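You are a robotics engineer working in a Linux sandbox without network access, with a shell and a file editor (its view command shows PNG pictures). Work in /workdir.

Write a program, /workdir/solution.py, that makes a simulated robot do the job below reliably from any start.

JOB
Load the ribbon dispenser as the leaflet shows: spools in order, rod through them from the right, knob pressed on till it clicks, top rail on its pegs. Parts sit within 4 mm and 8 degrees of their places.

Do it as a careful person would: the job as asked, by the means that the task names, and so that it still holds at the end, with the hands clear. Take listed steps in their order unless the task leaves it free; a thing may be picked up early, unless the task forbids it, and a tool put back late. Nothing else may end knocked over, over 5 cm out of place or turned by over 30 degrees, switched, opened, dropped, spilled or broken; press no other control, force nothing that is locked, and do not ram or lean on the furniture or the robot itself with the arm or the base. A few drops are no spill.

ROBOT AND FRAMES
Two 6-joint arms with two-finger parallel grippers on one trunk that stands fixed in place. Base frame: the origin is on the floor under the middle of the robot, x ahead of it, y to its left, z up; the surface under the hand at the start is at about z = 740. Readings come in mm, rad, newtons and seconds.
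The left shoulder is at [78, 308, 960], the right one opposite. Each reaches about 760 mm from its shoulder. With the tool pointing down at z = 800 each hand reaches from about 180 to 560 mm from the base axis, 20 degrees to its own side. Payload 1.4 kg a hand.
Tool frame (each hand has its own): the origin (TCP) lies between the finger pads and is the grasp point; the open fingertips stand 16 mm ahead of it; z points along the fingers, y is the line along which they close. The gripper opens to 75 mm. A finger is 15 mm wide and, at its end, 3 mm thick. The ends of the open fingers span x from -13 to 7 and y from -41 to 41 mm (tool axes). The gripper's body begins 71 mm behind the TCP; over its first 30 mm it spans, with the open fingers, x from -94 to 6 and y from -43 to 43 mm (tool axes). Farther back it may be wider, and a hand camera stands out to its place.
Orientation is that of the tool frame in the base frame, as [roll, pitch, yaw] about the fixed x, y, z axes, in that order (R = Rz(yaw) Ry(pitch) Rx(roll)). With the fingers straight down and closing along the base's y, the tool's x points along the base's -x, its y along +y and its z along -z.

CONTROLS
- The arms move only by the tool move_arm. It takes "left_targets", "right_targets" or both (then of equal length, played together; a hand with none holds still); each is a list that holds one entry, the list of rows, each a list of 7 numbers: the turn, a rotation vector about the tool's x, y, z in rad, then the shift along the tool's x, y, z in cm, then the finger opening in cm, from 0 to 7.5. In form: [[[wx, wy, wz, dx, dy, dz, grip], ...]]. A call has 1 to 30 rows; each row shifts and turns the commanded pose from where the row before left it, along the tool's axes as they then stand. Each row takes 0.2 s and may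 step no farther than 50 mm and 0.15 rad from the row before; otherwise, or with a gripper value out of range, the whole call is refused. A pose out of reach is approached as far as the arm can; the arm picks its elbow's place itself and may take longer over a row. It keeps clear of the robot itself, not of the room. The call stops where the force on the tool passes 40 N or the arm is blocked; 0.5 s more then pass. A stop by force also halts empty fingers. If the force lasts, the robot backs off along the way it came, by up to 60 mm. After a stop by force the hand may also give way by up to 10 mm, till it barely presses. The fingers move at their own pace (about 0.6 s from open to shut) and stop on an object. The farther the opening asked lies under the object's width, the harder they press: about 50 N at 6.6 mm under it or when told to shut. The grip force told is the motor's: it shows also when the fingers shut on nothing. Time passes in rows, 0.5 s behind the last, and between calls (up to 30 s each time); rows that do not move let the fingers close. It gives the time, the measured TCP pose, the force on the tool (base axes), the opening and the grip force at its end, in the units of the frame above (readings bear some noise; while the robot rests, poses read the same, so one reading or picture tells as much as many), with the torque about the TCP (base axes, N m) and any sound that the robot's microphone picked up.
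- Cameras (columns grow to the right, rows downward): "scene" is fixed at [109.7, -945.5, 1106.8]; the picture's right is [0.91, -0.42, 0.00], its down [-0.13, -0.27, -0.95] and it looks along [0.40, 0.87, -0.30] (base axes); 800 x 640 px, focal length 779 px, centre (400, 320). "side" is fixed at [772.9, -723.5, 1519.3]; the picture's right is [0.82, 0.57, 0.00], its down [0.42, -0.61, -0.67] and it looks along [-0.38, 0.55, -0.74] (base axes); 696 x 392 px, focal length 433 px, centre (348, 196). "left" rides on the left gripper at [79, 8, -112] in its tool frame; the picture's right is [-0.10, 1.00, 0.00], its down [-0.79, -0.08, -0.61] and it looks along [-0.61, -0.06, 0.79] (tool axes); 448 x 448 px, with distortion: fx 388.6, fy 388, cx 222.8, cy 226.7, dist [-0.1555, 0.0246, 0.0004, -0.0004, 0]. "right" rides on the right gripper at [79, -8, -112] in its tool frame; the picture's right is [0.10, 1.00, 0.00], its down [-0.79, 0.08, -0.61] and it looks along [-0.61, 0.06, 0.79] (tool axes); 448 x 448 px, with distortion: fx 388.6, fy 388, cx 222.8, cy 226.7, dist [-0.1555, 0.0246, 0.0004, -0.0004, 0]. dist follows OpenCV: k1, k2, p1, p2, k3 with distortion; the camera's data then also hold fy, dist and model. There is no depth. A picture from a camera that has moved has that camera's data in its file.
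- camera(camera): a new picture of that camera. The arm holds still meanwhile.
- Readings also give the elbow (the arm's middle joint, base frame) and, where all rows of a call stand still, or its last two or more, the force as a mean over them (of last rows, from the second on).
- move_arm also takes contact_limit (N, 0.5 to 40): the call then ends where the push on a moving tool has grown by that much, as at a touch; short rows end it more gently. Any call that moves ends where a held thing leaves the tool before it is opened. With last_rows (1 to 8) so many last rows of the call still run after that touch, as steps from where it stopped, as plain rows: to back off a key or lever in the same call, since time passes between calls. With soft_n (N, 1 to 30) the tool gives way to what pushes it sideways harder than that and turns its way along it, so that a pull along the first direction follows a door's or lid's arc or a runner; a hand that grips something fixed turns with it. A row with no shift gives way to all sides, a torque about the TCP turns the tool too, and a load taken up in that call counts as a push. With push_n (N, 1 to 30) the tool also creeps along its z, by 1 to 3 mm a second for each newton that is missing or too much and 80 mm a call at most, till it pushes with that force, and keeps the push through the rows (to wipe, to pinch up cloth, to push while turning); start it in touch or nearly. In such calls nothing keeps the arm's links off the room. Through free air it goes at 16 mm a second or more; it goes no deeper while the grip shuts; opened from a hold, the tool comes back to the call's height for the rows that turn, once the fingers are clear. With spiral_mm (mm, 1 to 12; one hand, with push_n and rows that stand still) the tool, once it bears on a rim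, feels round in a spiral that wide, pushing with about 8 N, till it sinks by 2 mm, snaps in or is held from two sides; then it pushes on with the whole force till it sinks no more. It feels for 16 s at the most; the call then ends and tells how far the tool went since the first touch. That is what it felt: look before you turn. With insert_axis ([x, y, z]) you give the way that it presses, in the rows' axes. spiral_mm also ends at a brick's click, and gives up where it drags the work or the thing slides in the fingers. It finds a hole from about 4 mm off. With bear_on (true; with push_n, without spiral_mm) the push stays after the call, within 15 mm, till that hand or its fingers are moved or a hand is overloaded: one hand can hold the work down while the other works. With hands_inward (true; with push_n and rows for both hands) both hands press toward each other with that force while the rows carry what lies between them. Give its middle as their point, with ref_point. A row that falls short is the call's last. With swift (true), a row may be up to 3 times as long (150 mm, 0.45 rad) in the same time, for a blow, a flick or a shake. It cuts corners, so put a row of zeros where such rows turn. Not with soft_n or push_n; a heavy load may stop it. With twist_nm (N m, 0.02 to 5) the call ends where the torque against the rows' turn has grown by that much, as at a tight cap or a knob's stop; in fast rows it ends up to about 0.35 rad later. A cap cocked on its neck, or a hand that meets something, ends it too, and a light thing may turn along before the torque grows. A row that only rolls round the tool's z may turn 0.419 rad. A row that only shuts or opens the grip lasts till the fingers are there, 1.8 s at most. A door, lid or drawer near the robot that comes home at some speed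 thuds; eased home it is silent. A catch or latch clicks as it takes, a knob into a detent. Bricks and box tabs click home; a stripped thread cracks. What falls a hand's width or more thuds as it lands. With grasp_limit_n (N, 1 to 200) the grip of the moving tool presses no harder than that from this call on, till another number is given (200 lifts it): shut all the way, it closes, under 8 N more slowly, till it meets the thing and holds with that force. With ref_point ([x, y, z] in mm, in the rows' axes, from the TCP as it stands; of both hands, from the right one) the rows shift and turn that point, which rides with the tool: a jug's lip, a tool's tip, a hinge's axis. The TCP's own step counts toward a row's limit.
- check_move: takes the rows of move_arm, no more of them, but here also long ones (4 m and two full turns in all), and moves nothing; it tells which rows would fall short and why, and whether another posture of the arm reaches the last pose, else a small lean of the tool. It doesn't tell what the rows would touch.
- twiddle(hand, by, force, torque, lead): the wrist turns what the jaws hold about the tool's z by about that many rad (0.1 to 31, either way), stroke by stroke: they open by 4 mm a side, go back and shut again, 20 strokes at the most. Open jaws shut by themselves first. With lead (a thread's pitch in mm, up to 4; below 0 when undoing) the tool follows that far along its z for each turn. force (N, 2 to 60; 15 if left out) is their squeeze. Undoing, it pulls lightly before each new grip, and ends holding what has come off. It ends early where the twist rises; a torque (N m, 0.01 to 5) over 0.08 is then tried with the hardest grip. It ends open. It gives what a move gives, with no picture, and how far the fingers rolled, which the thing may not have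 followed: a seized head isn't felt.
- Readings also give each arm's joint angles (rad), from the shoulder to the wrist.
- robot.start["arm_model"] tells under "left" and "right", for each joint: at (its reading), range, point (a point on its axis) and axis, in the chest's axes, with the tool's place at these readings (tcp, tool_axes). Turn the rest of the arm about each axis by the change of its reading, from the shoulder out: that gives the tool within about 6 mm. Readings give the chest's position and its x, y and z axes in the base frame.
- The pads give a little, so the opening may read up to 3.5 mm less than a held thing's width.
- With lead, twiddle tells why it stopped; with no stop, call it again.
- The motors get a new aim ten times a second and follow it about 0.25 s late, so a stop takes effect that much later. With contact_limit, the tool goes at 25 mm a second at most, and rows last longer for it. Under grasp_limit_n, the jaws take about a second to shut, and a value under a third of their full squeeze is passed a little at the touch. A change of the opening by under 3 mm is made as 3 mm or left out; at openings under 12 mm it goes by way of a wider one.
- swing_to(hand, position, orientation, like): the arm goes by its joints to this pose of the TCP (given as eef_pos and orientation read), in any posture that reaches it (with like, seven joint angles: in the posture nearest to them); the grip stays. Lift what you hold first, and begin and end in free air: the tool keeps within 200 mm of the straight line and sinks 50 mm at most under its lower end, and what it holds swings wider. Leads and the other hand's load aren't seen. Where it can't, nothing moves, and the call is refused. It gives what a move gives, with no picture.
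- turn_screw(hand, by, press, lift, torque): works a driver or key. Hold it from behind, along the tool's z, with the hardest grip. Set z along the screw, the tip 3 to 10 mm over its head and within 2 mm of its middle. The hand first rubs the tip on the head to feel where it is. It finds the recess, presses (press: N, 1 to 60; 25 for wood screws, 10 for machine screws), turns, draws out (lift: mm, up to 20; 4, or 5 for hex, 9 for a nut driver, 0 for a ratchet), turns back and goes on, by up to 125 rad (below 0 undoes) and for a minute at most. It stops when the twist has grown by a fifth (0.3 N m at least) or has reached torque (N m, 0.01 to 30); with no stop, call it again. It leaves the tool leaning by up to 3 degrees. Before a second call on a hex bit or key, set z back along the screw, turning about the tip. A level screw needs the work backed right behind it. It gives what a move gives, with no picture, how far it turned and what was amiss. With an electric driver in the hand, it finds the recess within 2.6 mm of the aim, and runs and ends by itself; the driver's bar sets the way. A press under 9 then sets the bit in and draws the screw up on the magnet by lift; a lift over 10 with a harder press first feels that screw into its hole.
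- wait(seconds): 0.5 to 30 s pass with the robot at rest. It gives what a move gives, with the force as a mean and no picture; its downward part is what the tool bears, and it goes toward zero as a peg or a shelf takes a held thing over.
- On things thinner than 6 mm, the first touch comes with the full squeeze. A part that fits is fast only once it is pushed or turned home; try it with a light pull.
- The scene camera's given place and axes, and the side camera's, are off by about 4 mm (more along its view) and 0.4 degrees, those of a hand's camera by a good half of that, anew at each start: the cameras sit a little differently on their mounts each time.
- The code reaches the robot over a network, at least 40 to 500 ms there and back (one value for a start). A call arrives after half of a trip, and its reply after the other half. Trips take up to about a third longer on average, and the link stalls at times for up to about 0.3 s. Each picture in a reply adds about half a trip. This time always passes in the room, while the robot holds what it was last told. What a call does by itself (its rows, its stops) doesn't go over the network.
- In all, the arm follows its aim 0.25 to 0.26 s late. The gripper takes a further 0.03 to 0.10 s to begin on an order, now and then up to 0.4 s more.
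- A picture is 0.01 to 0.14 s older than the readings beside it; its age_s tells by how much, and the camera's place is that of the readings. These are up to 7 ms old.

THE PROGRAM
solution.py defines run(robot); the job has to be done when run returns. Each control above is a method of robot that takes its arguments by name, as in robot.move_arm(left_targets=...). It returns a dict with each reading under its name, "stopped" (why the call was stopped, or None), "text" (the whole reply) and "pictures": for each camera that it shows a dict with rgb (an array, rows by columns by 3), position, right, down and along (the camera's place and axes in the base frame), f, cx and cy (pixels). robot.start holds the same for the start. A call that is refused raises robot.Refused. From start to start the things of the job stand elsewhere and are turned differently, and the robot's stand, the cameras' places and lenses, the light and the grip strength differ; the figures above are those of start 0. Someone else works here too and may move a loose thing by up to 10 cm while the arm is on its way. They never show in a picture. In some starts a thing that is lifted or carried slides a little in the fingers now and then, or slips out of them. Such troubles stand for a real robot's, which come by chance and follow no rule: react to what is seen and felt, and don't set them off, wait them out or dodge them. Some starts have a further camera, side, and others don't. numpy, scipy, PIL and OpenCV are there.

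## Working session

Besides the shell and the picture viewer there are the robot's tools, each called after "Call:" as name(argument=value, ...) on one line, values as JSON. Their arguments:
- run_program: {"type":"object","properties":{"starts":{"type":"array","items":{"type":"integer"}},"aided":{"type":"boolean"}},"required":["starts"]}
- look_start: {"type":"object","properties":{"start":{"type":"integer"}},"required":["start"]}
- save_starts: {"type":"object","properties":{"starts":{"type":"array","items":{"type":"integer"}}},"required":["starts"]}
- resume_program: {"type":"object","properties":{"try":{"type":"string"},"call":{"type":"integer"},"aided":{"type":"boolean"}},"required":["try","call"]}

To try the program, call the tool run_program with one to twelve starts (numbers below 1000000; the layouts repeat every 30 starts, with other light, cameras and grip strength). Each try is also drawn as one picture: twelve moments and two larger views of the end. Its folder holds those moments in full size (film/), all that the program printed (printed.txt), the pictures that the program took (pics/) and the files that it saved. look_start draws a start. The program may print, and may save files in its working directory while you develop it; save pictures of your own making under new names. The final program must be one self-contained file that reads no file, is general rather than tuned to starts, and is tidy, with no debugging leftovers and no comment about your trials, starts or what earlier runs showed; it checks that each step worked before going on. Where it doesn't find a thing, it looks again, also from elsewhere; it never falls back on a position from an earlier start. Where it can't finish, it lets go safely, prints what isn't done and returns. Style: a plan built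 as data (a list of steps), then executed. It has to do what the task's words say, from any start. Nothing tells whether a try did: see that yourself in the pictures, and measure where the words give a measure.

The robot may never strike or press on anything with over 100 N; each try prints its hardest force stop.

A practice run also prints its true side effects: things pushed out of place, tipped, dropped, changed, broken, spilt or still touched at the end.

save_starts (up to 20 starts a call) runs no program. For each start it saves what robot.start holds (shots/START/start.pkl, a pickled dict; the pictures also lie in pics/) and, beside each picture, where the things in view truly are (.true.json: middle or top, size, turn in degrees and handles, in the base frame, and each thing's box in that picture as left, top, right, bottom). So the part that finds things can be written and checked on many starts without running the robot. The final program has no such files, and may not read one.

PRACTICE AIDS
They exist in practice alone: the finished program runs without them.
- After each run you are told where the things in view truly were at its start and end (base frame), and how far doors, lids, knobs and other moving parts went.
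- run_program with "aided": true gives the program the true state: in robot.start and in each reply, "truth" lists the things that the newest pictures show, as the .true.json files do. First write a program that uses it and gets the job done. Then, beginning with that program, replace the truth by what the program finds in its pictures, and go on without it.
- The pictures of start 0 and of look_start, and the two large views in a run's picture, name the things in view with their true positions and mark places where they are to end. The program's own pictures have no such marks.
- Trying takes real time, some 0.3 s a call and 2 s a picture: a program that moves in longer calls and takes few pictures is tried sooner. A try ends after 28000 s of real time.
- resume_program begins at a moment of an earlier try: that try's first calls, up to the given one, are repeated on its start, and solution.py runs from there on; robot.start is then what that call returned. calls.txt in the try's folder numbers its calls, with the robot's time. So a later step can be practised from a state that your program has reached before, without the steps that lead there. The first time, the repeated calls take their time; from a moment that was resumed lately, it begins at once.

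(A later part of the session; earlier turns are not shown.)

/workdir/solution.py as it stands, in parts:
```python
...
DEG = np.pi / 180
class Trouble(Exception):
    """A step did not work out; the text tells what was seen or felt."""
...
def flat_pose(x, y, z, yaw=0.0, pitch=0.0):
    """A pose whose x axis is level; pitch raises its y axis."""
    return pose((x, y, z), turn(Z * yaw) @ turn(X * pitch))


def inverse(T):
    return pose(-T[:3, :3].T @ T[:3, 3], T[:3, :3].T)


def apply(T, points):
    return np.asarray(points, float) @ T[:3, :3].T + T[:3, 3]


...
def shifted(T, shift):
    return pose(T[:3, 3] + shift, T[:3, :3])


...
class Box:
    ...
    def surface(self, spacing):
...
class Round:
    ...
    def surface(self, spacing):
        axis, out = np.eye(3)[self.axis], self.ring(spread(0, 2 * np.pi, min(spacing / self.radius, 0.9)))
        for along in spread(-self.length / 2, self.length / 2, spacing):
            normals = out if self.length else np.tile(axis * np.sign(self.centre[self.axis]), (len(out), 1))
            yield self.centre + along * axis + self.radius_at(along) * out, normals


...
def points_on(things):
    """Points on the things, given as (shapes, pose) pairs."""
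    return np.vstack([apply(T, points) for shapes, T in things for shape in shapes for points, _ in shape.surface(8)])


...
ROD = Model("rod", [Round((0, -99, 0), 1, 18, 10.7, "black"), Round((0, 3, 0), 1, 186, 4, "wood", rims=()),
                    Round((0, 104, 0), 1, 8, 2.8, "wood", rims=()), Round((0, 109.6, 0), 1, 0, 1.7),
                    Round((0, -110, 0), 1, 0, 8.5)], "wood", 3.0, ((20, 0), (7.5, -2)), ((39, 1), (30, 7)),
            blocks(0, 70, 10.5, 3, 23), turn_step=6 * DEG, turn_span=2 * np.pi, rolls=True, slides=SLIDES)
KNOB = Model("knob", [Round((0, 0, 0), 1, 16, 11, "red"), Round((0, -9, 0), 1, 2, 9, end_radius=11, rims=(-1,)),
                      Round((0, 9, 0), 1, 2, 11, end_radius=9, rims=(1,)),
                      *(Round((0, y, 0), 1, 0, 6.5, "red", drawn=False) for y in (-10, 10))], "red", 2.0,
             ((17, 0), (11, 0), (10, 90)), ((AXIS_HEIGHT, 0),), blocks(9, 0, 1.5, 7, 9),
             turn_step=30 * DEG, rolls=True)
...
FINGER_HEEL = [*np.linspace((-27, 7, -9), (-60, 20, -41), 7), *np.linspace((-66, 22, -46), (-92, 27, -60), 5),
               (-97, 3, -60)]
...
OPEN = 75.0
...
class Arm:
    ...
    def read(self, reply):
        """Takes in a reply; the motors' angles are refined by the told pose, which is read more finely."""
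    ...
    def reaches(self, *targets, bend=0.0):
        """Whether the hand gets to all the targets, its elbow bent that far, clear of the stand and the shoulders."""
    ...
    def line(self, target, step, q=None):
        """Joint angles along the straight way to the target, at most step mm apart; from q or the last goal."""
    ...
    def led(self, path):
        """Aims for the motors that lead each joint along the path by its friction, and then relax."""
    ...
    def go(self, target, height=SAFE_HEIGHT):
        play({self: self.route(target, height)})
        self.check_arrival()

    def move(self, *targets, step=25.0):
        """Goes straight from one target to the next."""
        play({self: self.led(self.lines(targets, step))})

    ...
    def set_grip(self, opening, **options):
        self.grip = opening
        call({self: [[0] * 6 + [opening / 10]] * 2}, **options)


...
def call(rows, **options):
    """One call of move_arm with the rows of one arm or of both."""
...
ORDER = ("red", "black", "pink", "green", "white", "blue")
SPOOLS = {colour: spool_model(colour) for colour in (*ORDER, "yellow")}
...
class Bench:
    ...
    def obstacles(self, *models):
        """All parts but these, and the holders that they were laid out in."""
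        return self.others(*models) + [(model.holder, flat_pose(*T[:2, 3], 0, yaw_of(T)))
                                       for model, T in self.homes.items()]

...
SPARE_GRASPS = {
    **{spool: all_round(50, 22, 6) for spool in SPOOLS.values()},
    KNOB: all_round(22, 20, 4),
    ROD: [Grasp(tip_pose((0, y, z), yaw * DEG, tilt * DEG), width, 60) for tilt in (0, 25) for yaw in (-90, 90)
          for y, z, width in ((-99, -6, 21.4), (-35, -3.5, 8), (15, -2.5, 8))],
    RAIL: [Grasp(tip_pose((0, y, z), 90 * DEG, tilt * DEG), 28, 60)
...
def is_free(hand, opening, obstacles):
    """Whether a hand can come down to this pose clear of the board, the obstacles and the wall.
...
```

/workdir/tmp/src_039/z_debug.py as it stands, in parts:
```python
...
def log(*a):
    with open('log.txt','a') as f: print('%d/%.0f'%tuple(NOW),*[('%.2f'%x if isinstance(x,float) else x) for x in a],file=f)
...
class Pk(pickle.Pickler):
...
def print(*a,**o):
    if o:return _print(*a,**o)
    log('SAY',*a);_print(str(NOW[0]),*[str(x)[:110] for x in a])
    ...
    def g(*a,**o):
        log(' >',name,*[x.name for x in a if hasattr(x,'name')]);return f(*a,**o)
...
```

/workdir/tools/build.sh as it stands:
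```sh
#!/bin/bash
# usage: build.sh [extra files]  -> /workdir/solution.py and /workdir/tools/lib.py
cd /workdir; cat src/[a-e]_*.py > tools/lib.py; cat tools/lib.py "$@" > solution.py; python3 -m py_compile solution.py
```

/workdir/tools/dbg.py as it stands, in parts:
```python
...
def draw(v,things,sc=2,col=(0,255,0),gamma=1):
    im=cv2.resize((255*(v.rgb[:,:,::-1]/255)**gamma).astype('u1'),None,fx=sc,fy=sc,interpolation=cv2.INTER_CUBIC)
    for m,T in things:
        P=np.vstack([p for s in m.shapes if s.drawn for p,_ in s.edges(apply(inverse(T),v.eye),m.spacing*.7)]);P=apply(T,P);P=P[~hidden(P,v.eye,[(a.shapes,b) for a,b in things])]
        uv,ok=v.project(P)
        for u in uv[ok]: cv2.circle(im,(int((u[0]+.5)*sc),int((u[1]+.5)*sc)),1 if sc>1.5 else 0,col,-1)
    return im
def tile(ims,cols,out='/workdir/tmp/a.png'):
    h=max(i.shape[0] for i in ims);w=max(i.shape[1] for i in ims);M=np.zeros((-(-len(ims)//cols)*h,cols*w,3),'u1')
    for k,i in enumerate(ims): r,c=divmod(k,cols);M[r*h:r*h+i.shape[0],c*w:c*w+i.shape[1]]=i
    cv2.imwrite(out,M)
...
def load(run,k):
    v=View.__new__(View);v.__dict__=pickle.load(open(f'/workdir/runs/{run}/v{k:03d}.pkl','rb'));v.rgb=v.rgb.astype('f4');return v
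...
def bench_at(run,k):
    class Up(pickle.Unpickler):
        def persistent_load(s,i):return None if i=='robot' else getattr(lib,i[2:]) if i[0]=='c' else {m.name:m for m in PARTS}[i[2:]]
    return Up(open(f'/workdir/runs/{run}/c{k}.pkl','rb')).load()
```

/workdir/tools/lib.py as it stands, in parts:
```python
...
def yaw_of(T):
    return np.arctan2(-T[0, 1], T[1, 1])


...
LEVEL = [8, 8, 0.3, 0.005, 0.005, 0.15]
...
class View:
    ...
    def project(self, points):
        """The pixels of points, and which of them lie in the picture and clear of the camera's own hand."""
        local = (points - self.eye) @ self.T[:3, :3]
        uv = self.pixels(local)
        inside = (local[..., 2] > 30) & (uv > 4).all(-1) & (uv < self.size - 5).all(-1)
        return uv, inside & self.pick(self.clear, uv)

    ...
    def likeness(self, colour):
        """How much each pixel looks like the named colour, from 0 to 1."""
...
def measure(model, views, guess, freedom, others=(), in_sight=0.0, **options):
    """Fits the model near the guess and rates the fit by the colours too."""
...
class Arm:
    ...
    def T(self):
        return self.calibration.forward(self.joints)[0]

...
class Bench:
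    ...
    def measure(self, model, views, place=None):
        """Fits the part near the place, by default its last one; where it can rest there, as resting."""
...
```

```bash
cd /workdir; cat > tmp/stage_table2.py <<'E'

import random
STAGE={}
_sgrip=grip
SPARE_GRASPS[ROD]=[g for g in SPARE_GRASPS[ROD] if g.width<10]
_slook=look_closely
def look_closely(bench,arm,model,grasps):
    if model is ROD and STAGE.pop('rod',0):return None
    return _slook(bench,arm,model,grasps)
def grip(bench,arm,model,grasp):
    _sgrip(bench,arm,model,grasp)
    if 'plan' not in STAGE:
        rng=STAGE['rng']=random.Random(str(bench.board[:2,3].round(3)))
        STAGE['plan']={KNOB:rng.choice([0,1,1,3,3]),rng.choice([ROD,ROD,SPOOLS['white'],SPOOLS[rng.choice(ORDER)]]):rng.choice([0,1])}
        log('STAGED',{m.name:k for m,k in STAGE['plan'].items()})
    if model not in STAGE['plan']:return
    zone,rng=STAGE['plan'].pop(model),STAGE['rng'];r=11 if model is KNOB else 25
    tree=cKDTree(points_on(bench.obstacles(model)))
    for k in range(600):
        if model is ROD:
            x,y,yaw,zone=rng.uniform(20,80),rng.uniform(-270,-220),rng.uniform(-30,30),4;W=flat_pose(x,y,13,yaw*DEG)
        elif zone==3:
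            x,y,yaw=rng.uniform(-120,100),rng.uniform(150,300),rng.uniform(-180,180);W=flat_pose(x,y,15,yaw*DEG)
        else:
            x,y,yaw={0:(rng.uniform(-90,60),500,90+rng.uniform(-15,15)),1:(rng.uniform(-120,120),rng.uniform(430,520),rng.uniform(0,90))}[zone if k<200 else 1]
            W=flat_pose(x,y,r-6+4,yaw*DEG)
        hand=W@inverse(arm.in_hand)
        if tree.query(apply(W,model.surface[0]))[0].min()>12 and arm.reaches(hand,shifted(hand,40*Z),shifted(hand,50*Y*(zone==0)),bend=.3) and is_free(hand,60,bench.obstacles(model)):break
    try:
        arm.go(hand)
        if zone==0:
            rows=arm.rows(arm.led(arm.line(shifted(hand,50*Y+25*Z),14)))
            for row in rows[2:]:row[6]=7.5
            arm.grip=OPEN;call({arm:rows})
        else:arm.set_grip(min(arm.opening+20,75))
    except Trouble as t:log('stage trouble',t)
    arm.held=None;arm.move(shifted(arm.T,70*Z));STAGE['rod']=model is ROD
    raise Trouble('STAGED %s zone %d at %.0f %.0f yaw %.0f'%(model.name,zone,x,y,yaw))
E
cat tools/dev.sh; tools/dev.sh tmp/stage_table2.py; python -c "import ast;ast.parse(open('solution.py').read())"
```

```text
#!/bin/bash
# dev.sh [RUN STEP] [extra.py]: debug build, optionally resuming at a checkpoint
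cd /workdir; : > tmp/resume.py
if [ -d "runs/$1" ] && [ -n "$1" ]; then python3 - "$1" "$2" <<'PY'
import sys,base64,zlib
r,k=sys.argv[1:];n=int(open(f'runs/{r}/c{k}.txt').read())
open('tmp/resume.py','w').write('RESUME=(%s,%d,%r)\n'%(k,n,base64.b64encode(zlib.compress(open(f'runs/{r}/c{k}.pkl','rb').read()))))
print('resume',r,'call',n)
PY
shift; shift; fi
tools/build.sh src/z_debug.py tmp/resume.py "$@"
```

Call:
run_program(starts=[6000,6002,6005,6007,6009,6010,6013,6014,6016,6021,6023,6029])

```text
start 6000: the program ran to its end; ended at 1528 s after 579 calls; force stops 0; side effects: none; picture: runs/041_start6000/film.png
truly, at the start (base frame, mm): ribbon dispenser middle [433.0, -196.0, 789.0], turned 86.0 degrees; red satin spool middle [499.0, 106.0, 774.0], turned -115.0 degrees; black satin spool middle [409.0, 50.0, 774.0], turned -114.0 degrees; pink satin spool middle [498.0, -6.0, 774.0], turned -113.0 degrees; green satin spool middle [499.0, 162.0, 774.0], turned -116.0 degrees; white satin spool middle [409.0, 106.0, 774.0], turned -115.0 degrees; blue satin spool middle [499.0, 50.0, 774.0], turned -114.0 degrees; spool rod middle [513.0, -413.0, 766.0], turned -180.0 degrees; red top rail middle [303.0, -413.0, 757.0], turned -90.0 degrees; red end knob middle [309.0, 27.0, 763.0], turned -90.0 degrees; grey project board middle [403.0, -173.0, 753.0], turned -90.0 degrees; yellow satin spool middle [409.0, 162.0, 774.0], turned -116.0 degrees; ribbon dispenser leaflet middle [732.0, -259.0, 873.0], turned -78.0 degrees
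truly, at the end (base frame, mm): ribbon dispenser middle [378.0, -101.0, 789.0], turned -90.0 degrees; red satin spool middle [379.0, -32.0, 786.0], turned 0.0 degrees; black satin spool middle [378.0, -59.0, 786.0], turned 0.0 degrees; pink satin spool middle [378.0, -87.0, 786.0], turned 180.0 degrees; green satin spool middle [378.0, -114.0, 786.0], turned 180.0 degrees; white satin spool middle [378.0, -141.0, 786.0], turned 0.0 degrees; blue satin spool middle [378.0, -168.0, 786.0], turned 0.0 degrees; spool rod middle [378.0, -104.0, 786.0], turned 180.0 degrees; red top rail middle [303.0, -413.0, 757.0], turned -90.0 degrees; red end knob middle [377.0, 314.0, 751.0], turned 70.0 degrees; yellow satin spool middle [409.0, 162.0, 774.0], turned -10.0 degrees; grey project board middle [403.0, -173.0, 753.0], turned -90.0 degrees
139 load the green spool: STAGED green spool zone 0 at -55 500 yaw 87
338 press the knob on: STAGED knob zone 1 at -27 488 yaw 70
424 press the knob on: the knob doesn't show between the fingers
474 press the knob on: the knob doesn't show between the fingers
523 press the knob on: the knob doesn't show between the fingers
572 press the knob on: the knob doesn't show between the fingers
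579 Not done: press the knob on; centre the rod; put the rail on its pegs; check the whole

start 6002: the program ran to its end; ended at 1189 s after 460 calls; force stops 0; side effects: none; picture: runs/041_start6002/film.png
truly, at the start (base frame, mm): ribbon dispenser middle [410.0, -116.0, 789.0], turned -84.0 degrees; red satin spool middle [462.0, 178.0, 774.0], turned -51.0 degrees; black satin spool middle [371.0, 124.0, 774.0], turned -50.0 degrees; pink satin spool middle [460.0, 66.0, 774.0], turned -49.0 degrees; green satin spool middle [464.0, 234.0, 774.0], turned -52.0 degrees; white satin spool middle [372.0, 180.0, 774.0], turned -51.0 degrees; blue satin spool middle [461.0, 122.0, 774.0], turned -50.0 degrees; spool rod middle [465.0, -341.0, 766.0], turned 179.0 degrees; red top rail middle [255.0, -336.0, 757.0], turned -91.0 degrees; red end knob middle [270.0, 103.0, 763.0], turned -92.0 degrees; yellow satin spool middle [374.0, 236.0, 774.0], turned -52.0 degrees; grey project board middle [361.0, -99.0, 753.0], turned -91.0 degrees; ribbon dispenser leaflet middle [670.0, 79.0, 873.0], turned -87.0 degrees
truly, at the end (base frame, mm): ribbon dispenser middle [362.0, -85.0, 789.0], turned -92.0 degrees; red satin spool middle [364.0, -17.0, 786.0], turned -2.0 degrees; black satin spool middle [363.0, -44.0, 786.0], turned -2.0 degrees; pink satin spool middle [362.0, -71.0, 786.0], turned -2.0 degrees; green satin spool middle [362.0, -98.0, 786.0], turned -2.0 degrees; white satin spool middle [361.0, -126.0, 786.0], turned -2.0 degrees; blue satin spool middle [360.0, -152.0, 786.0], turned -2.0 degrees; spool rod middle [362.0, -87.0, 786.0], turned 178.0 degrees; red top rail middle [362.0, -84.0, 824.0], turned -92.0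 degrees; red end knob middle [365.0, 21.0, 786.0], turned 178.0 degrees; yellow satin spool middle [374.0, 236.0, 774.0], turned -15.0 degrees; grey project board middle [361.0, -99.0, 753.0], turned -91.0 degrees; grey basket middle [610.0, -650.0, 780.0], turned -180.0 degrees; red t-shirt middle [620.0, -653.0, 776.0], its own corners (two of the hem, then the upper outer ends) [[615.0, -574.0, 745.0], [623.0, -646.0, 745.0], [521.0, -702.0, 745.0], [696.0, -598.0, 745.0]], the middle of its top edge [597.0, -737.0, 749.0], 20% lying open; ribbon dispenser leaflet middle [670.0, 79.0, 873.0], turned -87.0 degrees
192 push the rod through: STAGED rod zone 4 at 47 -221 yaw 2
307 press the knob on: STAGED knob zone 1 at 72 473 yaw 82

start 6005: the program ran to its end; ended at 1595 s after 550 calls; force stops 0; side effects: none; picture: runs/041_start6005/film.png
truly, at the start (base frame, mm): ribbon dispenser middle [461.0, -154.0, 789.0], turned 36.0 degrees; red satin spool middle [483.0, 127.0, 774.0], turned -27.0 degrees; black satin spool middle [393.0, 72.0, 774.0], turned -26.0 degrees; pink satin spool middle [482.0, 15.0, 774.0], turned -26.0 degrees; green satin spool middle [484.0, 183.0, 774.0], turned -27.0 degrees; white satin spool middle [393.0, 128.0, 774.0], turned -27.0 degrees; blue satin spool middle [483.0, 71.0, 774.0], turned -26.0 degrees; spool rod middle [494.0, -392.0, 766.0], turned 180.0 degrees; red top rail middle [284.0, -390.0, 757.0], turned -90.0 degrees; red end knob middle [293.0, 50.0, 763.0], turned -92.0 degrees; grey project board middle [386.0, -151.0, 753.0], turned -90.0 degrees; yellow satin spool middle [394.0, 184.0, 774.0], turned -27.0 degrees
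truly, at the end (base frame, mm): ribbon dispenser middle [361.0, -95.0, 789.0], turned -91.0 degrees; red satin spool middle [362.0, -27.0, 786.0], turned -1.0 degrees; black satin spool middle [362.0, -54.0, 786.0], turned -1.0 degrees; pink satin spool middle [361.0, -81.0, 786.0], turned -1.0 degrees; green satin spool middle [360.0, -108.0, 786.0], turned 179.0 degrees; white satin spool middle [360.0, -135.0, 786.0], turned 179.0 degrees; blue satin spool middle [360.0, -163.0, 786.0], turned -1.0 degrees; spool rod middle [361.0, -97.0, 786.0], turned 179.0 degrees; red top rail middle [361.0, -94.0, 824.0], turned -91.0 degrees; red end knob middle [362.0, 11.0, 786.0], turned -1.0 degrees; yellow satin spool middle [394.0, 184.0, 774.0], turned -9.0 degrees; grey project board middle [386.0, -151.0, 753.0], turned -90.0 degrees
194 push the rod through: STAGED rod zone 4 at 67 -226 yaw 7
293 press the knob on: STAGED knob zone 1 at 23 502 yaw 50
376 press the knob on: the knob doesn't show between the fingers

start 6007: the program ran to its end; ended at 1588 s after 599 calls; force stops 0; side effects: none; picture: runs/041_start6007/film.png
truly, at the start (base frame, mm): ribbon dispenser middle [422.0, -130.0, 789.0], turned 56.0 degrees; red satin spool middle [541.0, 132.0, 774.0], turned -158.0 degrees; black satin spool middle [450.0, 78.0, 774.0], turned -158.0 degrees; pink satin spool middle [538.0, 20.0, 774.0], turned -158.0 degrees; green satin spool middle [543.0, 188.0, 774.0], turned -158.0 degrees; white satin spool middle [451.0, 134.0, 774.0], turned -158.0 degrees; blue satin spool middle [540.0, 76.0, 774.0], turned -158.0 degrees; spool rod middle [540.0, -388.0, 766.0], turned 179.0 degrees; red top rail middle [330.0, -381.0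, 757.0], turned -92.0 degrees; red end knob middle [349.0, 59.0, 763.0], turned -91.0 degrees; grey project board middle [438.0, -144.0, 753.0], turned -92.0 degrees; yellow satin spool middle [453.0, 190.0, 774.0], turned -158.0 degrees
truly, at the end (base frame, mm): ribbon dispenser middle [384.0, -99.0, 789.0], turned -91.0 degrees; red satin spool middle [386.0, -31.0, 786.0], turned -1.0 degrees; black satin spool middle [385.0, -58.0, 786.0], turned -1.0 degrees; pink satin spool middle [384.0, -86.0, 786.0], turned 179.0 degrees; green satin spool middle [384.0, -112.0, 786.0], turned 179.0 degrees; white satin spool middle [383.0, -140.0, 786.0], turned -1.0 degrees; blue satin spool middle [382.0, -168.0, 786.0], turned 179.0 degrees; spool rod middle [384.0, -103.0, 786.0], turned -1.0 degrees; red top rail middle [384.0, -100.0, 824.0], turned -92.0 degrees; red end knob middle [387.0, 5.0, 786.0], turned -1.0 degrees; yellow satin spool middle [453.0, 190.0, 774.0], turned -2.0 degrees; grey project board middle [438.0, -144.0, 753.0], turned -92.0 degrees
197 load the blue spool: STAGED blue spool zone 1 at -111 453 yaw 19
273 load the blue spool: stopped in row 10 (left hand): the held thing left the tool; the commanded pose is now th
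419 press the knob on: STAGED knob zone 3 at -115 286 yaw 8
482 press the knob on: stopped in row 7 (left hand): the held thing left the tool; the commanded pose is now the m

start 6009: the program ran to its end; ended at 1442 s after 515 calls; force stops 0; side effects: none; picture: runs/041_start6009/film.png
truly, at the start (base frame, mm): ribbon dispenser middle [468.0, -220.0, 789.0], turned -171.0 degrees; red satin spool middle [518.0, 72.0, 774.0], turned -77.0 degrees; black satin spool middle [429.0, 14.0, 774.0], turned -76.0 degrees; pink satin spool middle [520.0, -40.0, 774.0], turned -75.0 degrees; green satin spool middle [516.0, 128.0, 774.0], turned -78.0 degrees; white satin spool middle [428.0, 70.0, 774.0], turned -77.0 degrees; blue satin spool middle [519.0, 16.0, 774.0], turned -76.0 degrees; spool rod middle [543.0, -447.0, 766.0], turned -179.0 degrees; red top rail middle [333.0, -451.0, 757.0], turned -89.0 degrees; red end knob middle [329.0, -11.0, 763.0], turned -89.0 degrees; grey project board middle [428.0, -209.0, 753.0], turned -89.0 degrees; yellow satin spool middle [426.0, 126.0, 774.0], turned -78.0 degrees
truly, at the end (base frame, mm): ribbon dispenser middle [344.0, -153.0, 789.0], turned -89.0 degrees; red satin spool middle [344.0, -85.0, 786.0], turned 1.0 degrees; black satin spool middle [344.0, -112.0, 786.0], turned 1.0 degrees; pink satin spool middle [344.0, -140.0, 786.0], turned -179.0 degrees; green satin spool middle [344.0, -166.0, 786.0], turned -179.0 degrees; white satin spool middle [344.0, -193.0, 786.0], turned 1.0 degrees; blue satin spool middle [344.0, -221.0, 786.0], turned -179.0 degrees; spool rod middle [344.0, -156.0, 786.0], turned 1.0 degrees; red top rail middle [345.0, -153.0, 824.0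], turned 91.0 degrees; red end knob middle [343.0, -48.0, 786.0], turned 1.0 degrees; yellow satin spool middle [426.0, 125.0, 774.0], turned 60.0 degrees; grey project board middle [428.0, -209.0, 753.0], turned -89.0 degrees
223 push the rod through: STAGED rod zone 4 at 42 -243 yaw 7
325 press the knob on: STAGED knob zone 0 at -13 500 yaw 78
371 press the knob on: the knob lies awkwardly

start 6010: the program ran to its end; ended at 1326 s after 490 calls; force stops 0; side effects: none; picture: runs/041_start6010/film.png
truly, at the start (base frame, mm): ribbon dispenser middle [431.0, -56.0, 789.0], turned -163.0 degrees; red satin spool middle [502.0, 240.0, 774.0], turned -137.0 degrees; black satin spool middle [413.0, 182.0, 774.0], turned -137.0 degrees; pink satin spool middle [504.0, 128.0, 774.0], turned -136.0 degrees; green satin spool middle [501.0, 296.0, 774.0], turned -138.0 degrees; white satin spool middle [412.0, 238.0, 774.0], turned -137.0 degrees; blue satin spool middle [503.0, 184.0, 774.0], turned -137.0 degrees; spool rod middle [526.0, -279.0, 766.0], turned -179.0 degrees; red top rail middle [316.0, -282.0, 757.0], turned -89.0 degrees; red end knob middle [314.0, 158.0, 763.0], turned -89.0 degrees; grey project board middle [412.0, -41.0, 753.0], turned -89.0 degrees; yellow satin spool middle [411.0, 294.0, 774.0], turned -138.0 degrees
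truly, at the end (base frame, mm): ribbon dispenser middle [388.0, -72.0, 789.0], turned -90.0 degrees; red satin spool middle [387.0, -4.0, 786.0], turned 0.0 degrees; black satin spool middle [388.0, -31.0, 786.0], turned 0.0 degrees; pink satin spool middle [388.0, -58.0, 786.0], turned 0.0 degrees; green satin spool middle [388.0, -85.0, 786.0], turned -180.0 degrees; white satin spool middle [388.0, -113.0, 786.0], turned -180.0 degrees; blue satin spool middle [389.0, -140.0, 786.0], turned 0.0 degrees; spool rod middle [388.0, -74.0, 786.0], turned -180.0 degrees; red top rail middle [388.0, -72.0, 824.0], turned -89.0 degrees; red end knob middle [387.0, 34.0, 786.0], turned 0.0 degrees; yellow satin spool middle [412.0, 294.0, 774.0], turned 5.0 degrees; grey project board middle [412.0, -41.0, 753.0], turned -89.0 degrees; grey basket middle [660.0, -600.0, 780.0], turned 180.0 degrees; red t-shirt middle [669.0, -603.0, 776.0], its own corners (two of the hem, then the upper outer ends) [[665.0, -524.0, 745.0], [673.0, -596.0, 745.0], [571.0, -652.0, 745.0], [746.0, -548.0, 745.0]], the middle of its top edge [647.0, -687.0, 749.0], 20% lying open
142 load the white spool: STAGED white spool zone 1 at 14 474 yaw 80
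274 press the knob on: STAGED knob zone 1 at -21 465 yaw 79

start 6013: the program ran to its end; ended at 1397 s after 584 calls; force stops 0; side effects: disp knob on the floor; picture: runs/041_start6013/film.png
truly, at the start (base frame, mm): ribbon dispenser middle [370.0, -186.0, 789.0], turned -7.0 degrees; red satin spool middle [540.0, 95.0, 774.0], turned -169.0 degrees; black satin spool middle [451.0, 38.0, 774.0], turned -169.0 degrees; pink satin spool middle [541.0, -17.0, 774.0], turned -169.0 degrees; green satin spool middle [540.0, 151.0, 774.0], turned -170.0 degrees; white satin spool middle [450.0, 94.0, 774.0], turned -169.0 degrees; blue satin spool middle [541.0, 39.0, 774.0], turned -169.0 degrees; spool rod middle [561.0, -424.0, 766.0], turned -179.0 degrees; red top rail middle [351.0, -426.0, 757.0], turned -89.0 degrees; red end knob middle [351.0, 14.0, 763.0], turned -88.0 degrees; grey project board middle [448.0, -185.0, 753.0], turned -89.0 degrees; yellow satin spool middle [450.0, 150.0, 774.0], turned -170.0 degrees
truly, at the end (base frame, mm): ribbon dispenser middle [347.0, -129.0, 789.0], turned -89.0 degrees; red satin spool middle [346.0, -62.0, 786.0], turned 1.0 degrees; black satin spool middle [346.0, -88.0, 786.0], turned -179.0 degrees; pink satin spool middle [347.0, -115.0, 786.0], turned -179.0 degrees; green satin spool middle [347.0, -143.0, 786.0], turned 1.0 degrees; white satin spool middle [347.0, -170.0, 786.0], turned 1.0 degrees; blue satin spool middle [347.0, -197.0, 786.0], turned -179.0 degrees; spool rod middle [347.0, -135.0, 786.0], turned 1.0 degrees; red top rail middle [351.0, -426.0, 757.0], turned -89.0 degrees; red end knob middle [130.0, 507.0, 11.0], turned 66.0 degrees; yellow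 satin spool middle [450.0, 150.0, 774.0], turned -1.0 degrees; grey project board middle [448.0, -185.0, 753.0], turned -89.0 degrees
79 load the black spool: STAGED black spool zone 0 at -77 500 yaw 91
330 press the knob on: STAGED knob zone 3 at 57 256 yaw 36
391 press the knob on: can't find the knob
453 press the knob on: can't find the knob
515 press the knob on: can't find the knob
577 press the knob on: can't find the knob
584 Not done: press the knob on; centre the rod; put the rail on its pegs; check the whole

start 6014: the program ran to its end; ended at 1555 s after 629 calls; force stops 0; side effects: none; picture: runs/041_start6014/film.png
truly, at the start (base frame, mm): ribbon dispenser middle [437.0, -48.0, 789.0], turned -101.0 degrees; red satin spool middle [465.0, 225.0, 774.0], turned -38.0 degrees; black satin spool middle [376.0, 167.0, 774.0], turned -38.0 degrees; pink satin spool middle [467.0, 113.0, 774.0], turned -37.0 degrees; green satin spool middle [464.0, 281.0, 774.0], turned -39.0 degrees; white satin spool middle [375.0, 223.0, 774.0], turned -38.0 degrees; blue satin spool middle [466.0, 169.0, 774.0], turned -38.0 degrees; spool rod middle [489.0, -294.0, 766.0], turned -179.0 degrees; red top rail middle [279.0, -298.0, 757.0], turned -89.0 degrees; red end knob middle [277.0, 142.0, 763.0], turned -90.0 degrees; grey project board middle [375.0, -56.0, 753.0], turned -89.0 degrees; yellow satin spool middle [374.0, 279.0, 774.0], turned -39.0 degrees
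truly, at the end (base frame, mm): ribbon dispenser middle [364.0, -91.0, 789.0], turned -89.0 degrees; red satin spool middle [363.0, -23.0, 786.0], turned -179.0 degrees; black satin spool middle [363.0, -50.0, 786.0], turned 1.0 degrees; pink satin spool middle [363.0, -77.0, 786.0], turned -179.0 degrees; green satin spool middle [364.0, -105.0, 786.0], turned -179.0 degrees; white satin spool middle [364.0, -132.0, 786.0], turned -179.0 degrees; blue satin spool middle [364.0, -159.0, 786.0], turned -179.0 degrees; spool rod middle [364.0, -97.0, 786.0], turned -178.0 degrees; red top rail middle [279.0, -298.0, 757.0], turned -89.0 degrees; red end knob middle [412.0, 590.0, 751.0], turned -105.0 degrees; yellow satin spool middle [374.0, 279.0, 774.0], turned -179.0 degrees; grey project board middle [375.0, -56.0, 753.0], turned -89.0 degrees; grey basket middle [610.0, -650.0, 780.0], turned 180.0 degrees; red t-shirt middle [619.0, -653.0, 776.0], its own corners (two of the hem, then the upper outer ends) [[615.0, -574.0, 745.0], [623.0, -646.0, 745.0], [521.0, -702.0, 745.0], [696.0, -598.0, 745.0]], the middle of its top edge [597.0, -737.0, 749.0], 20% lying open
142 load the white spool: STAGED white spool zone 0 at 2 500 yaw 101
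204 load the white spool: can't find the white spool
374 press the knob on: STAGED knob zone 0 at 10 500 yaw 88
436 press the knob on: no hand can get hold of the knob where it lies
498 press the knob on: no hand can get hold of the knob where it lies
560 press the knob on: no hand can get hold of the knob where it lies
622 press the knob on: no hand can get hold of the knob where it lies
629 Not done: press the knob on; centre the rod; put the rail on its pegs; check the whole

start 6016: the program ran to its end; ended at 1257 s after 470 calls; force stops 0; side effects: none; picture: runs/041_start6016/film.png
truly, at the start (base frame, mm): ribbon dispenser middle [334.0, -227.0, 789.0], turned 154.0 degrees; red satin spool middle [506.0, 84.0, 774.0], turned -174.0 degrees; black satin spool middle [415.0, 29.0, 774.0], turned -174.0 degrees; pink satin spool middle [505.0, -28.0, 774.0], turned -174.0 degrees; green satin spool middle [506.0, 140.0, 774.0], turned -174.0 degrees; white satin spool middle [416.0, 85.0, 774.0], turned -174.0 degrees; blue satin spool middle [505.0, 28.0, 774.0], turned -174.0 degrees; spool rod middle [516.0, -435.0, 766.0], turned 180.0 degrees; red top rail middle [306.0, -433.0, 757.0], turned -91.0 degrees; red end knob middle [315.0, 7.0, 763.0], turned -89.0 degrees; grey project board middle [408.0, -194.0, 753.0], turned -91.0 degrees; yellow satin spool middle [416.0, 141.0, 774.0], turned -174.0 degrees; ribbon dispenser leaflet middle [717.0, -164.0, 873.0], turned -91.0 degrees
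truly, at the end (base frame, mm): ribbon dispenser middle [366.0, -133.0, 789.0], turned -91.0 degrees; red satin spool middle [367.0, -65.0, 786.0], turned -1.0 degrees; black satin spool middle [367.0, -92.0, 786.0], turned -1.0 degrees; pink satin spool middle [366.0, -119.0, 786.0], turned -1.0 degrees; green satin spool middle [365.0, -147.0, 786.0], turned 179.0 degrees; white satin spool middle [365.0, -173.0, 786.0], turned -1.0 degrees; blue satin spool middle [365.0, -200.0, 786.0], turned 179.0 degrees; spool rod middle [366.0, -135.0, 786.0], turned -1.0 degrees; red top rail middle [365.0, -134.0, 824.0], turned -91.0 degrees; red end knob middle [368.0, -27.0, 786.0], turned 179.0 degrees; yellow satin spool middle [416.0, 141.0, 774.0], turned -93.0 degrees; grey project board middle [408.0, -194.0, 753.0], turned -91.0 degrees
115 load the pink spool: STAGED pink spool zone 1 at -117 434 yaw 33
330 press the knob on: STAGED knob zone 3 at -58 202 yaw -46

start 6021: the program ran to its end; ended at 896 s after 332 calls; force stops 0; side effects: none; picture: runs/041_start6021/film.png
truly, at the start (base frame, mm): ribbon dispenser middle [471.0, -53.0, 789.0], turned -109.0 degrees; red satin spool middle [565.0, 271.0, 774.0], turned -166.0 degrees; black satin spool middle [476.0, 214.0, 774.0], turned -166.0 degrees; pink satin spool middle [566.0, 159.0, 774.0], turned -166.0 degrees; green satin spool middle [565.0, 327.0, 774.0], turned -166.0 degrees; white satin spool middle [475.0, 270.0, 774.0], turned -166.0 degrees; blue satin spool middle [566.0, 215.0, 774.0], turned -166.0 degrees; spool rod middle [584.0, -248.0, 766.0], turned -179.0 degrees; red top rail middle [374.0, -250.0, 757.0], turned -90.0 degrees; red end knob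 middle [376.0, 190.0, 763.0], turned -89.0 degrees; yellow satin spool middle [475.0, 326.0, 774.0], turned -166.0 degrees; grey project board middle [472.0, -9.0, 753.0], turned -90.0 degrees
truly, at the end (base frame, mm): ribbon dispenser middle [416.0, -25.0, 789.0], turned -89.0 degrees; red satin spool middle [416.0, 43.0, 786.0], turned 1.0 degrees; black satin spool middle [397.0, 169.0, 771.0], turned -17.0 degrees; pink satin spool middle [566.0, 159.0, 774.0], turned -9.0 degrees; green satin spool middle [565.0, 327.0, 774.0], turned -9.0 degrees; white satin spool middle [475.0, 270.0, 774.0], turned -9.0 degrees; blue satin spool middle [566.0, 215.0, 774.0], turned -9.0 degrees; spool rod middle [584.0, -248.0, 766.0], turned -179.0 degrees; red top rail middle [374.0, -250.0, 757.0], turned -90.0 degrees; red end knob middle [376.0, 190.0, 763.0], turned 168.0 degrees; yellow satin spool middle [475.0, 326.0, 774.0], turned -9.0 degrees
78 load the black spool: stopped in row 13 (left hand): the held thing left the tool; the commanded pose is now t
139 load the black spool: can't find the black spool
201 load the black spool: can't find the black spool
263 load the black spool: can't find the black spool
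325 load the black spool: can't find the black spool
332 Not done: load the black spool; load the pink spool; load the green spool; load the white spool; load the blue spool; la

start 6023: the program ran to its end; ended at 1369 s after 489 calls; force stops 0; side effects: none; picture: runs/041_start6023/film.png
truly, at the start (base frame, mm): ribbon dispenser middle [350.0, -146.0, 789.0], turned -85.0 degrees; red satin spool middle [404.0, 231.0, 774.0], turned 82.0 degrees; black satin spool middle [315.0, 174.0, 774.0], turned 73.0 degrees; pink satin spool middle [405.0, 119.0, 774.0], turned 66.0 degrees; green satin spool middle [403.0, 287.0, 774.0], turned 90.0 degrees; white satin spool middle [314.0, 230.0, 774.0], turned 81.0 degrees; blue satin spool middle [405.0, 175.0, 774.0], turned 74.0 degrees; spool rod middle [425.0, -288.0, 766.0], turned -179.0 degrees; red top rail middle [215.0, -290.0, 757.0], turned -89.0 degrees; red end knob middle [215.0, 150.0, 763.0], turned -90.0 degrees; grey project board middle [312.0, -49.0, 753.0], turned -89.0 degrees; yellow satin spool middle [313.0, 286.0, 774.0], turned 90.0 degrees; ribbon dispenser leaflet middle [616.0, -27.0, 873.0], turned -92.0 degrees
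truly, at the end (base frame, mm): ribbon dispenser middle [331.0, -79.0, 789.0], turned -90.0 degrees; red satin spool middle [330.0, -11.0, 786.0], turned -180.0 degrees; black satin spool middle [330.0, -38.0, 786.0], turned -180.0 degrees; pink satin spool middle [330.0, -64.0, 786.0], turned 0.0 degrees; green satin spool middle [331.0, -93.0, 786.0], turned -180.0 degrees; white satin spool middle [331.0, -119.0, 786.0], turned -180.0 degrees; blue satin spool middle [331.0, -146.0, 786.0], turned -180.0 degrees; spool rod middle [330.0, -80.0, 786.0], turned -180.0 degrees; red top rail middle [330.0, -79.0, 824.0], turned -89.0 degrees; red end knob middle [330.0, 28.0, 786.0], turned 1.0 degrees; yellow satin spool middle [313.0, 286.0, 774.0], turned 136.0 degrees; grey basket middle [560.0, -650.0, 780.0], turned -180.0 degrees; red t-shirt middle [570.0, -653.0, 776.0], its own corners (two of the hem, then the upper outer ends) [[565.0, -574.0, 745.0], [573.0, -646.0, 745.0], [471.0, -702.0, 745.0], [646.0, -598.0, 745.0]], the middle of its top edge [547.0, -737.0, 749.0], 20% lying open; grey project board middle [312.0, -49.0, 753.0], turned -89.0 degrees
189 lay the knob ready: STAGED knob zone 1 at 7 500 yaw 40
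282 push the rod through: STAGED rod zone 4 at 53 -225 yaw -24

start 6029: the program ran to its end; ended at 1148 s after 425 calls; force stops 0; side effects: none; picture: runs/041_start6029/film.png
truly, at the start (base frame, mm): ribbon dispenser middle [348.0, -54.0, 789.0], turned 162.0 degrees; red satin spool middle [509.0, 220.0, 774.0], turned -166.0 degrees; black satin spool middle [422.0, 160.0, 774.0], turned -166.0 degrees; pink satin spool middle [514.0, 108.0, 774.0], turned -166.0 degrees; green satin spool middle [507.0, 275.0, 774.0], turned -166.0 degrees; white satin spool middle [419.0, 216.0, 774.0], turned -166.0 degrees; blue satin spool middle [511.0, 164.0, 774.0], turned -166.0 degrees; spool rod middle [545.0, -298.0, 766.0], turned -177.0 degrees; red top rail middle [336.0, -307.0, 757.0], turned -88.0 degrees; red end knob middle [323.0, 133.0, 763.0], turned -86.0 degrees; grey project board middle [426.0, -63.0, 753.0], turned -88.0 degrees; yellow satin spool middle [417.0, 272.0, 774.0], turned -166.0 degrees
truly, at the end (base frame, mm): ribbon dispenser middle [374.0, -83.0, 789.0], turned -88.0 degrees; red satin spool middle [372.0, -15.0, 786.0], turned 2.0 degrees; black satin spool middle [373.0, -42.0, 786.0], turned 2.0 degrees; pink satin spool middle [373.0, -69.0, 786.0], turned -178.0 degrees; green satin spool middle [374.0, -96.0, 786.0], turned -178.0 degrees; white satin spool middle [375.0, -123.0, 786.0], turned -178.0 degrees; blue satin spool middle [376.0, -150.0, 786.0], turned 2.0 degrees; spool rod middle [374.0, -84.0, 786.0], turned -178.0 degrees; red top rail middle [373.0, -83.0, 824.0], turned -88.0 degrees; red end knob middle [371.0, 23.0, 786.0], turned 2.0 degrees; yellow satin spool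 middle [417.0, 273.0, 774.0], turned -157.0 degrees; grey project board middle [426.0, -63.0, 753.0], turned -88.0 degrees
206 push the rod through: STAGED rod zone 4 at 57 -233 yaw 16
302 press the knob on: STAGED knob zone 3 at 50 294 yaw 24
```

```bash
cd /workdir; grep -A200 "left the tool" runs/041_start6021/log.txt | grep -v " look " | cut -c1-170 | head -40; cd tools; cat > /tmp/t1.py <<'E'
from dbg import *
run='041_start6021'
b=bench_at(run,4);T=inverse(b.board)@flat_pose(397,169,771,-17*DEG);print(T[:3,3],yaw_of(T)/DEG)
ims=[];m=SPOOLS['black']
for k in range(20,45):
    v=load(run,k);uv,ok=v.project(T[None,:3,3])
    if ok[0] and k>22:
        f=measure(m,[v],T,LEVEL);print(k,v.tag,f.T[:3,3],yaw_of(f.T)/DEG,f.support,f.merit,f.points)
        u=uv[0].astype(int);c=lambda im:cv2.resize(cv2.getRectSubPix(im,(150,150),tuple(map(float,u))),None,fx=2,fy=2)
        ims.append(c(draw(v,[],1)));ims.append(c(cv2.cvtColor((255*v.likeness('black')).astype('u1'),8)));ims.append(c(cv2.cvtColor((255*v.likeness('wood')).astype('u1'),8)))
tile(ims,6)
E
PYTHONPATH=.:$PYTHONPATH python /tmp/t1.py
```

```text
77/228   TEXT stopped in row 13 (left hand): the held thing left the tool; the commanded pose is now the measured one
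77/228   STOPPED stopped in row 13 (left hand): the held thing left the tool; the commanded pose is now the measured one
78/228 SAY load the black spool: stopped in row 13 (left hand): the held thing left the tool; the commanded pose is now the measured one
78/228  > recover load the black spool
78/228  > free_hands
105/273  scene 27
105/273   fit dispenser [-0.   0.2 -0.1  0.   0.  -0. ] sup 0.85 merit 0.61 n 2174
105/273   fit rod [ 0.   0.1 -0.1  0.   0.   0. ] sup 0.85 merit 0.71 n 594
105/273   fit rail [-0.   0.   0.   0.   0.1 -0. ] sup 0.94 merit 0.84 n 808
105/273   fit black spool [1.2 0.4 0.1 0.  0.  4.1] sup 0.22 merit 0.04 n 731
105/273   FIND black spool [ -3.8 309.7  27.5] yaw 0.39 pitch -2.53 sup 0.46 merit 0.17
105/273   FIND black spool [-45.1 -20.6  50.8] yaw 0.67 pitch 41.09 sup 0.47 merit 0.15
105/273   fit pink spool [ 0.1 -0.   0.1 -0.1  0.   0.1] sup 0.80 merit 0.60 n 678
105/273   fit green spool [ 0.2  0.9 -0.2  0.1  0.   2. ] sup 0.71 merit 0.45 n 435
105/273   fit white spool [-0.  -0.   0.1  0.1  0.   0.1] sup 0.83 merit 0.56 n 599
105/273   fit blue spool [-0.  0. -0. -0.  0.  0.] sup 0.92 merit 0.62 n 709
105/273   fit yellow spool [-0.  -0.   0.1 -0.1  0.  -0.1] sup 0.85 merit 0.73 n 512
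105/273   fit knob [ 0.1  0.3  0.  -0.   0.  -0.9] sup 0.69 merit 0.35 n 380
126/329  scene 36
126/329   fit black spool [-0.1 -0.2 -0.1 -0.  -0.   0.9] sup 0.22 merit 0.04 n 1049
126/329   FIND black spool [ 119.4 -329.3   11. ] yaw -87.11 pitch 68.07 sup 0.39 merit 0.13
126/329   FIND black spool [-64.7 -12.7  84.1] yaw -147.16 pitch 28.25 sup 0.40 merit 0.13
139/384   fit black spool [0. 0. 0. 0. 0. 0.] sup 0.00 merit 0.00 n 0
139/384   FIND black spool [276.1 255.4  20.8] yaw -12.18 pitch -1.68 sup 0.54 merit 0.12
139/384   FIND black spool [0. 0. 0.] yaw -0.00 pitch 0.00 sup 0.00 merit 0.00
139/384 SAY load the black spool: can't find the black spool
139/384  > recover load the black spool
139/384  > free_hands
167/436  scene 49
167/436   fit dispenser [ 0.  -0.  -0.1  0.  -0.  -0. ] sup 0.85 merit 0.60 n 2183
167/436   fit rod [-0. -0. -0.  0.  0.  0.] sup 0.87 merit 0.74 n 591
167/436   fit rail [ 0.  -0.   0.  -0.   0.1 -0. ] sup 0.94 merit 0.84 n 799
167/436   fit black spool [ 0.9  0.4  0.   0.  -0.   0.6] sup 0.22 merit 0.04 n 737
167/436   FIND black spool [ -6.1 306.7  25.2] yaw -13.99 pitch -3.26 sup 0.40 merit 0.15
167/436   FIND black spool [-71.7 -24.3  83.2] yaw -85.48 pitch 24.69 sup 0.40 merit 0.15
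167/436   fit pink spool [-0.   0.1  0.1 -0.1  0.   0. ] sup 0.82 merit 0.62 n 672
167/436   fit green spool [-0.1 -0.5 -0.2  0.   0.  -0.9] sup 0.74 merit 0.48 n 432
167/436   fit white spool [-0.   0.   0.   0.1 -0.  -0.1] sup 0.82 merit 0.55 n 591
167/436   fit blue spool [ 0.   0.  -0.1 -0.  -0.   0. ] sup 0.93 merit 0.61 n 705
167/436   fit yellow spool [ 0.   0.   0.1 -0.  -0.   0.1] sup 0.87 merit 0.74 n 512
[-60.49 176.42  25.  ] -18.040127579752482
23 left [-61.64 177.73  25.01] -20.36904133263322 0.25 0.07550350871040028 168
26 right [-63.1  171.45  24.99] -13.671031510963955 0.3157894736842105 0.09632759512629331 190
27 scene [-61.55 174.79  24.99] -14.302124254713352 0.5531914893617021 0.1316148586294287 188
28 left [-62.63 178.04  25.  ] -19.866836021065193 0.20512820512820512 0.04466179364080303 195
34 left [-61.19 179.81  25.  ] -9.043843399762945 0.171875 0.02665453627821056 64
35 right [-63.85 173.74  25.  ] -8.62286369281604 0.43103448275862066 0.12975679186658226 174
36 scene [-59.63 175.76  25.  ] -22.21777201234037 0.4973544973544973 0.16642599919229736 189
41 left [-63.11 173.8   25.01] -19.85387303439665 0.19487179487179487 0.027437090210331153 195
```

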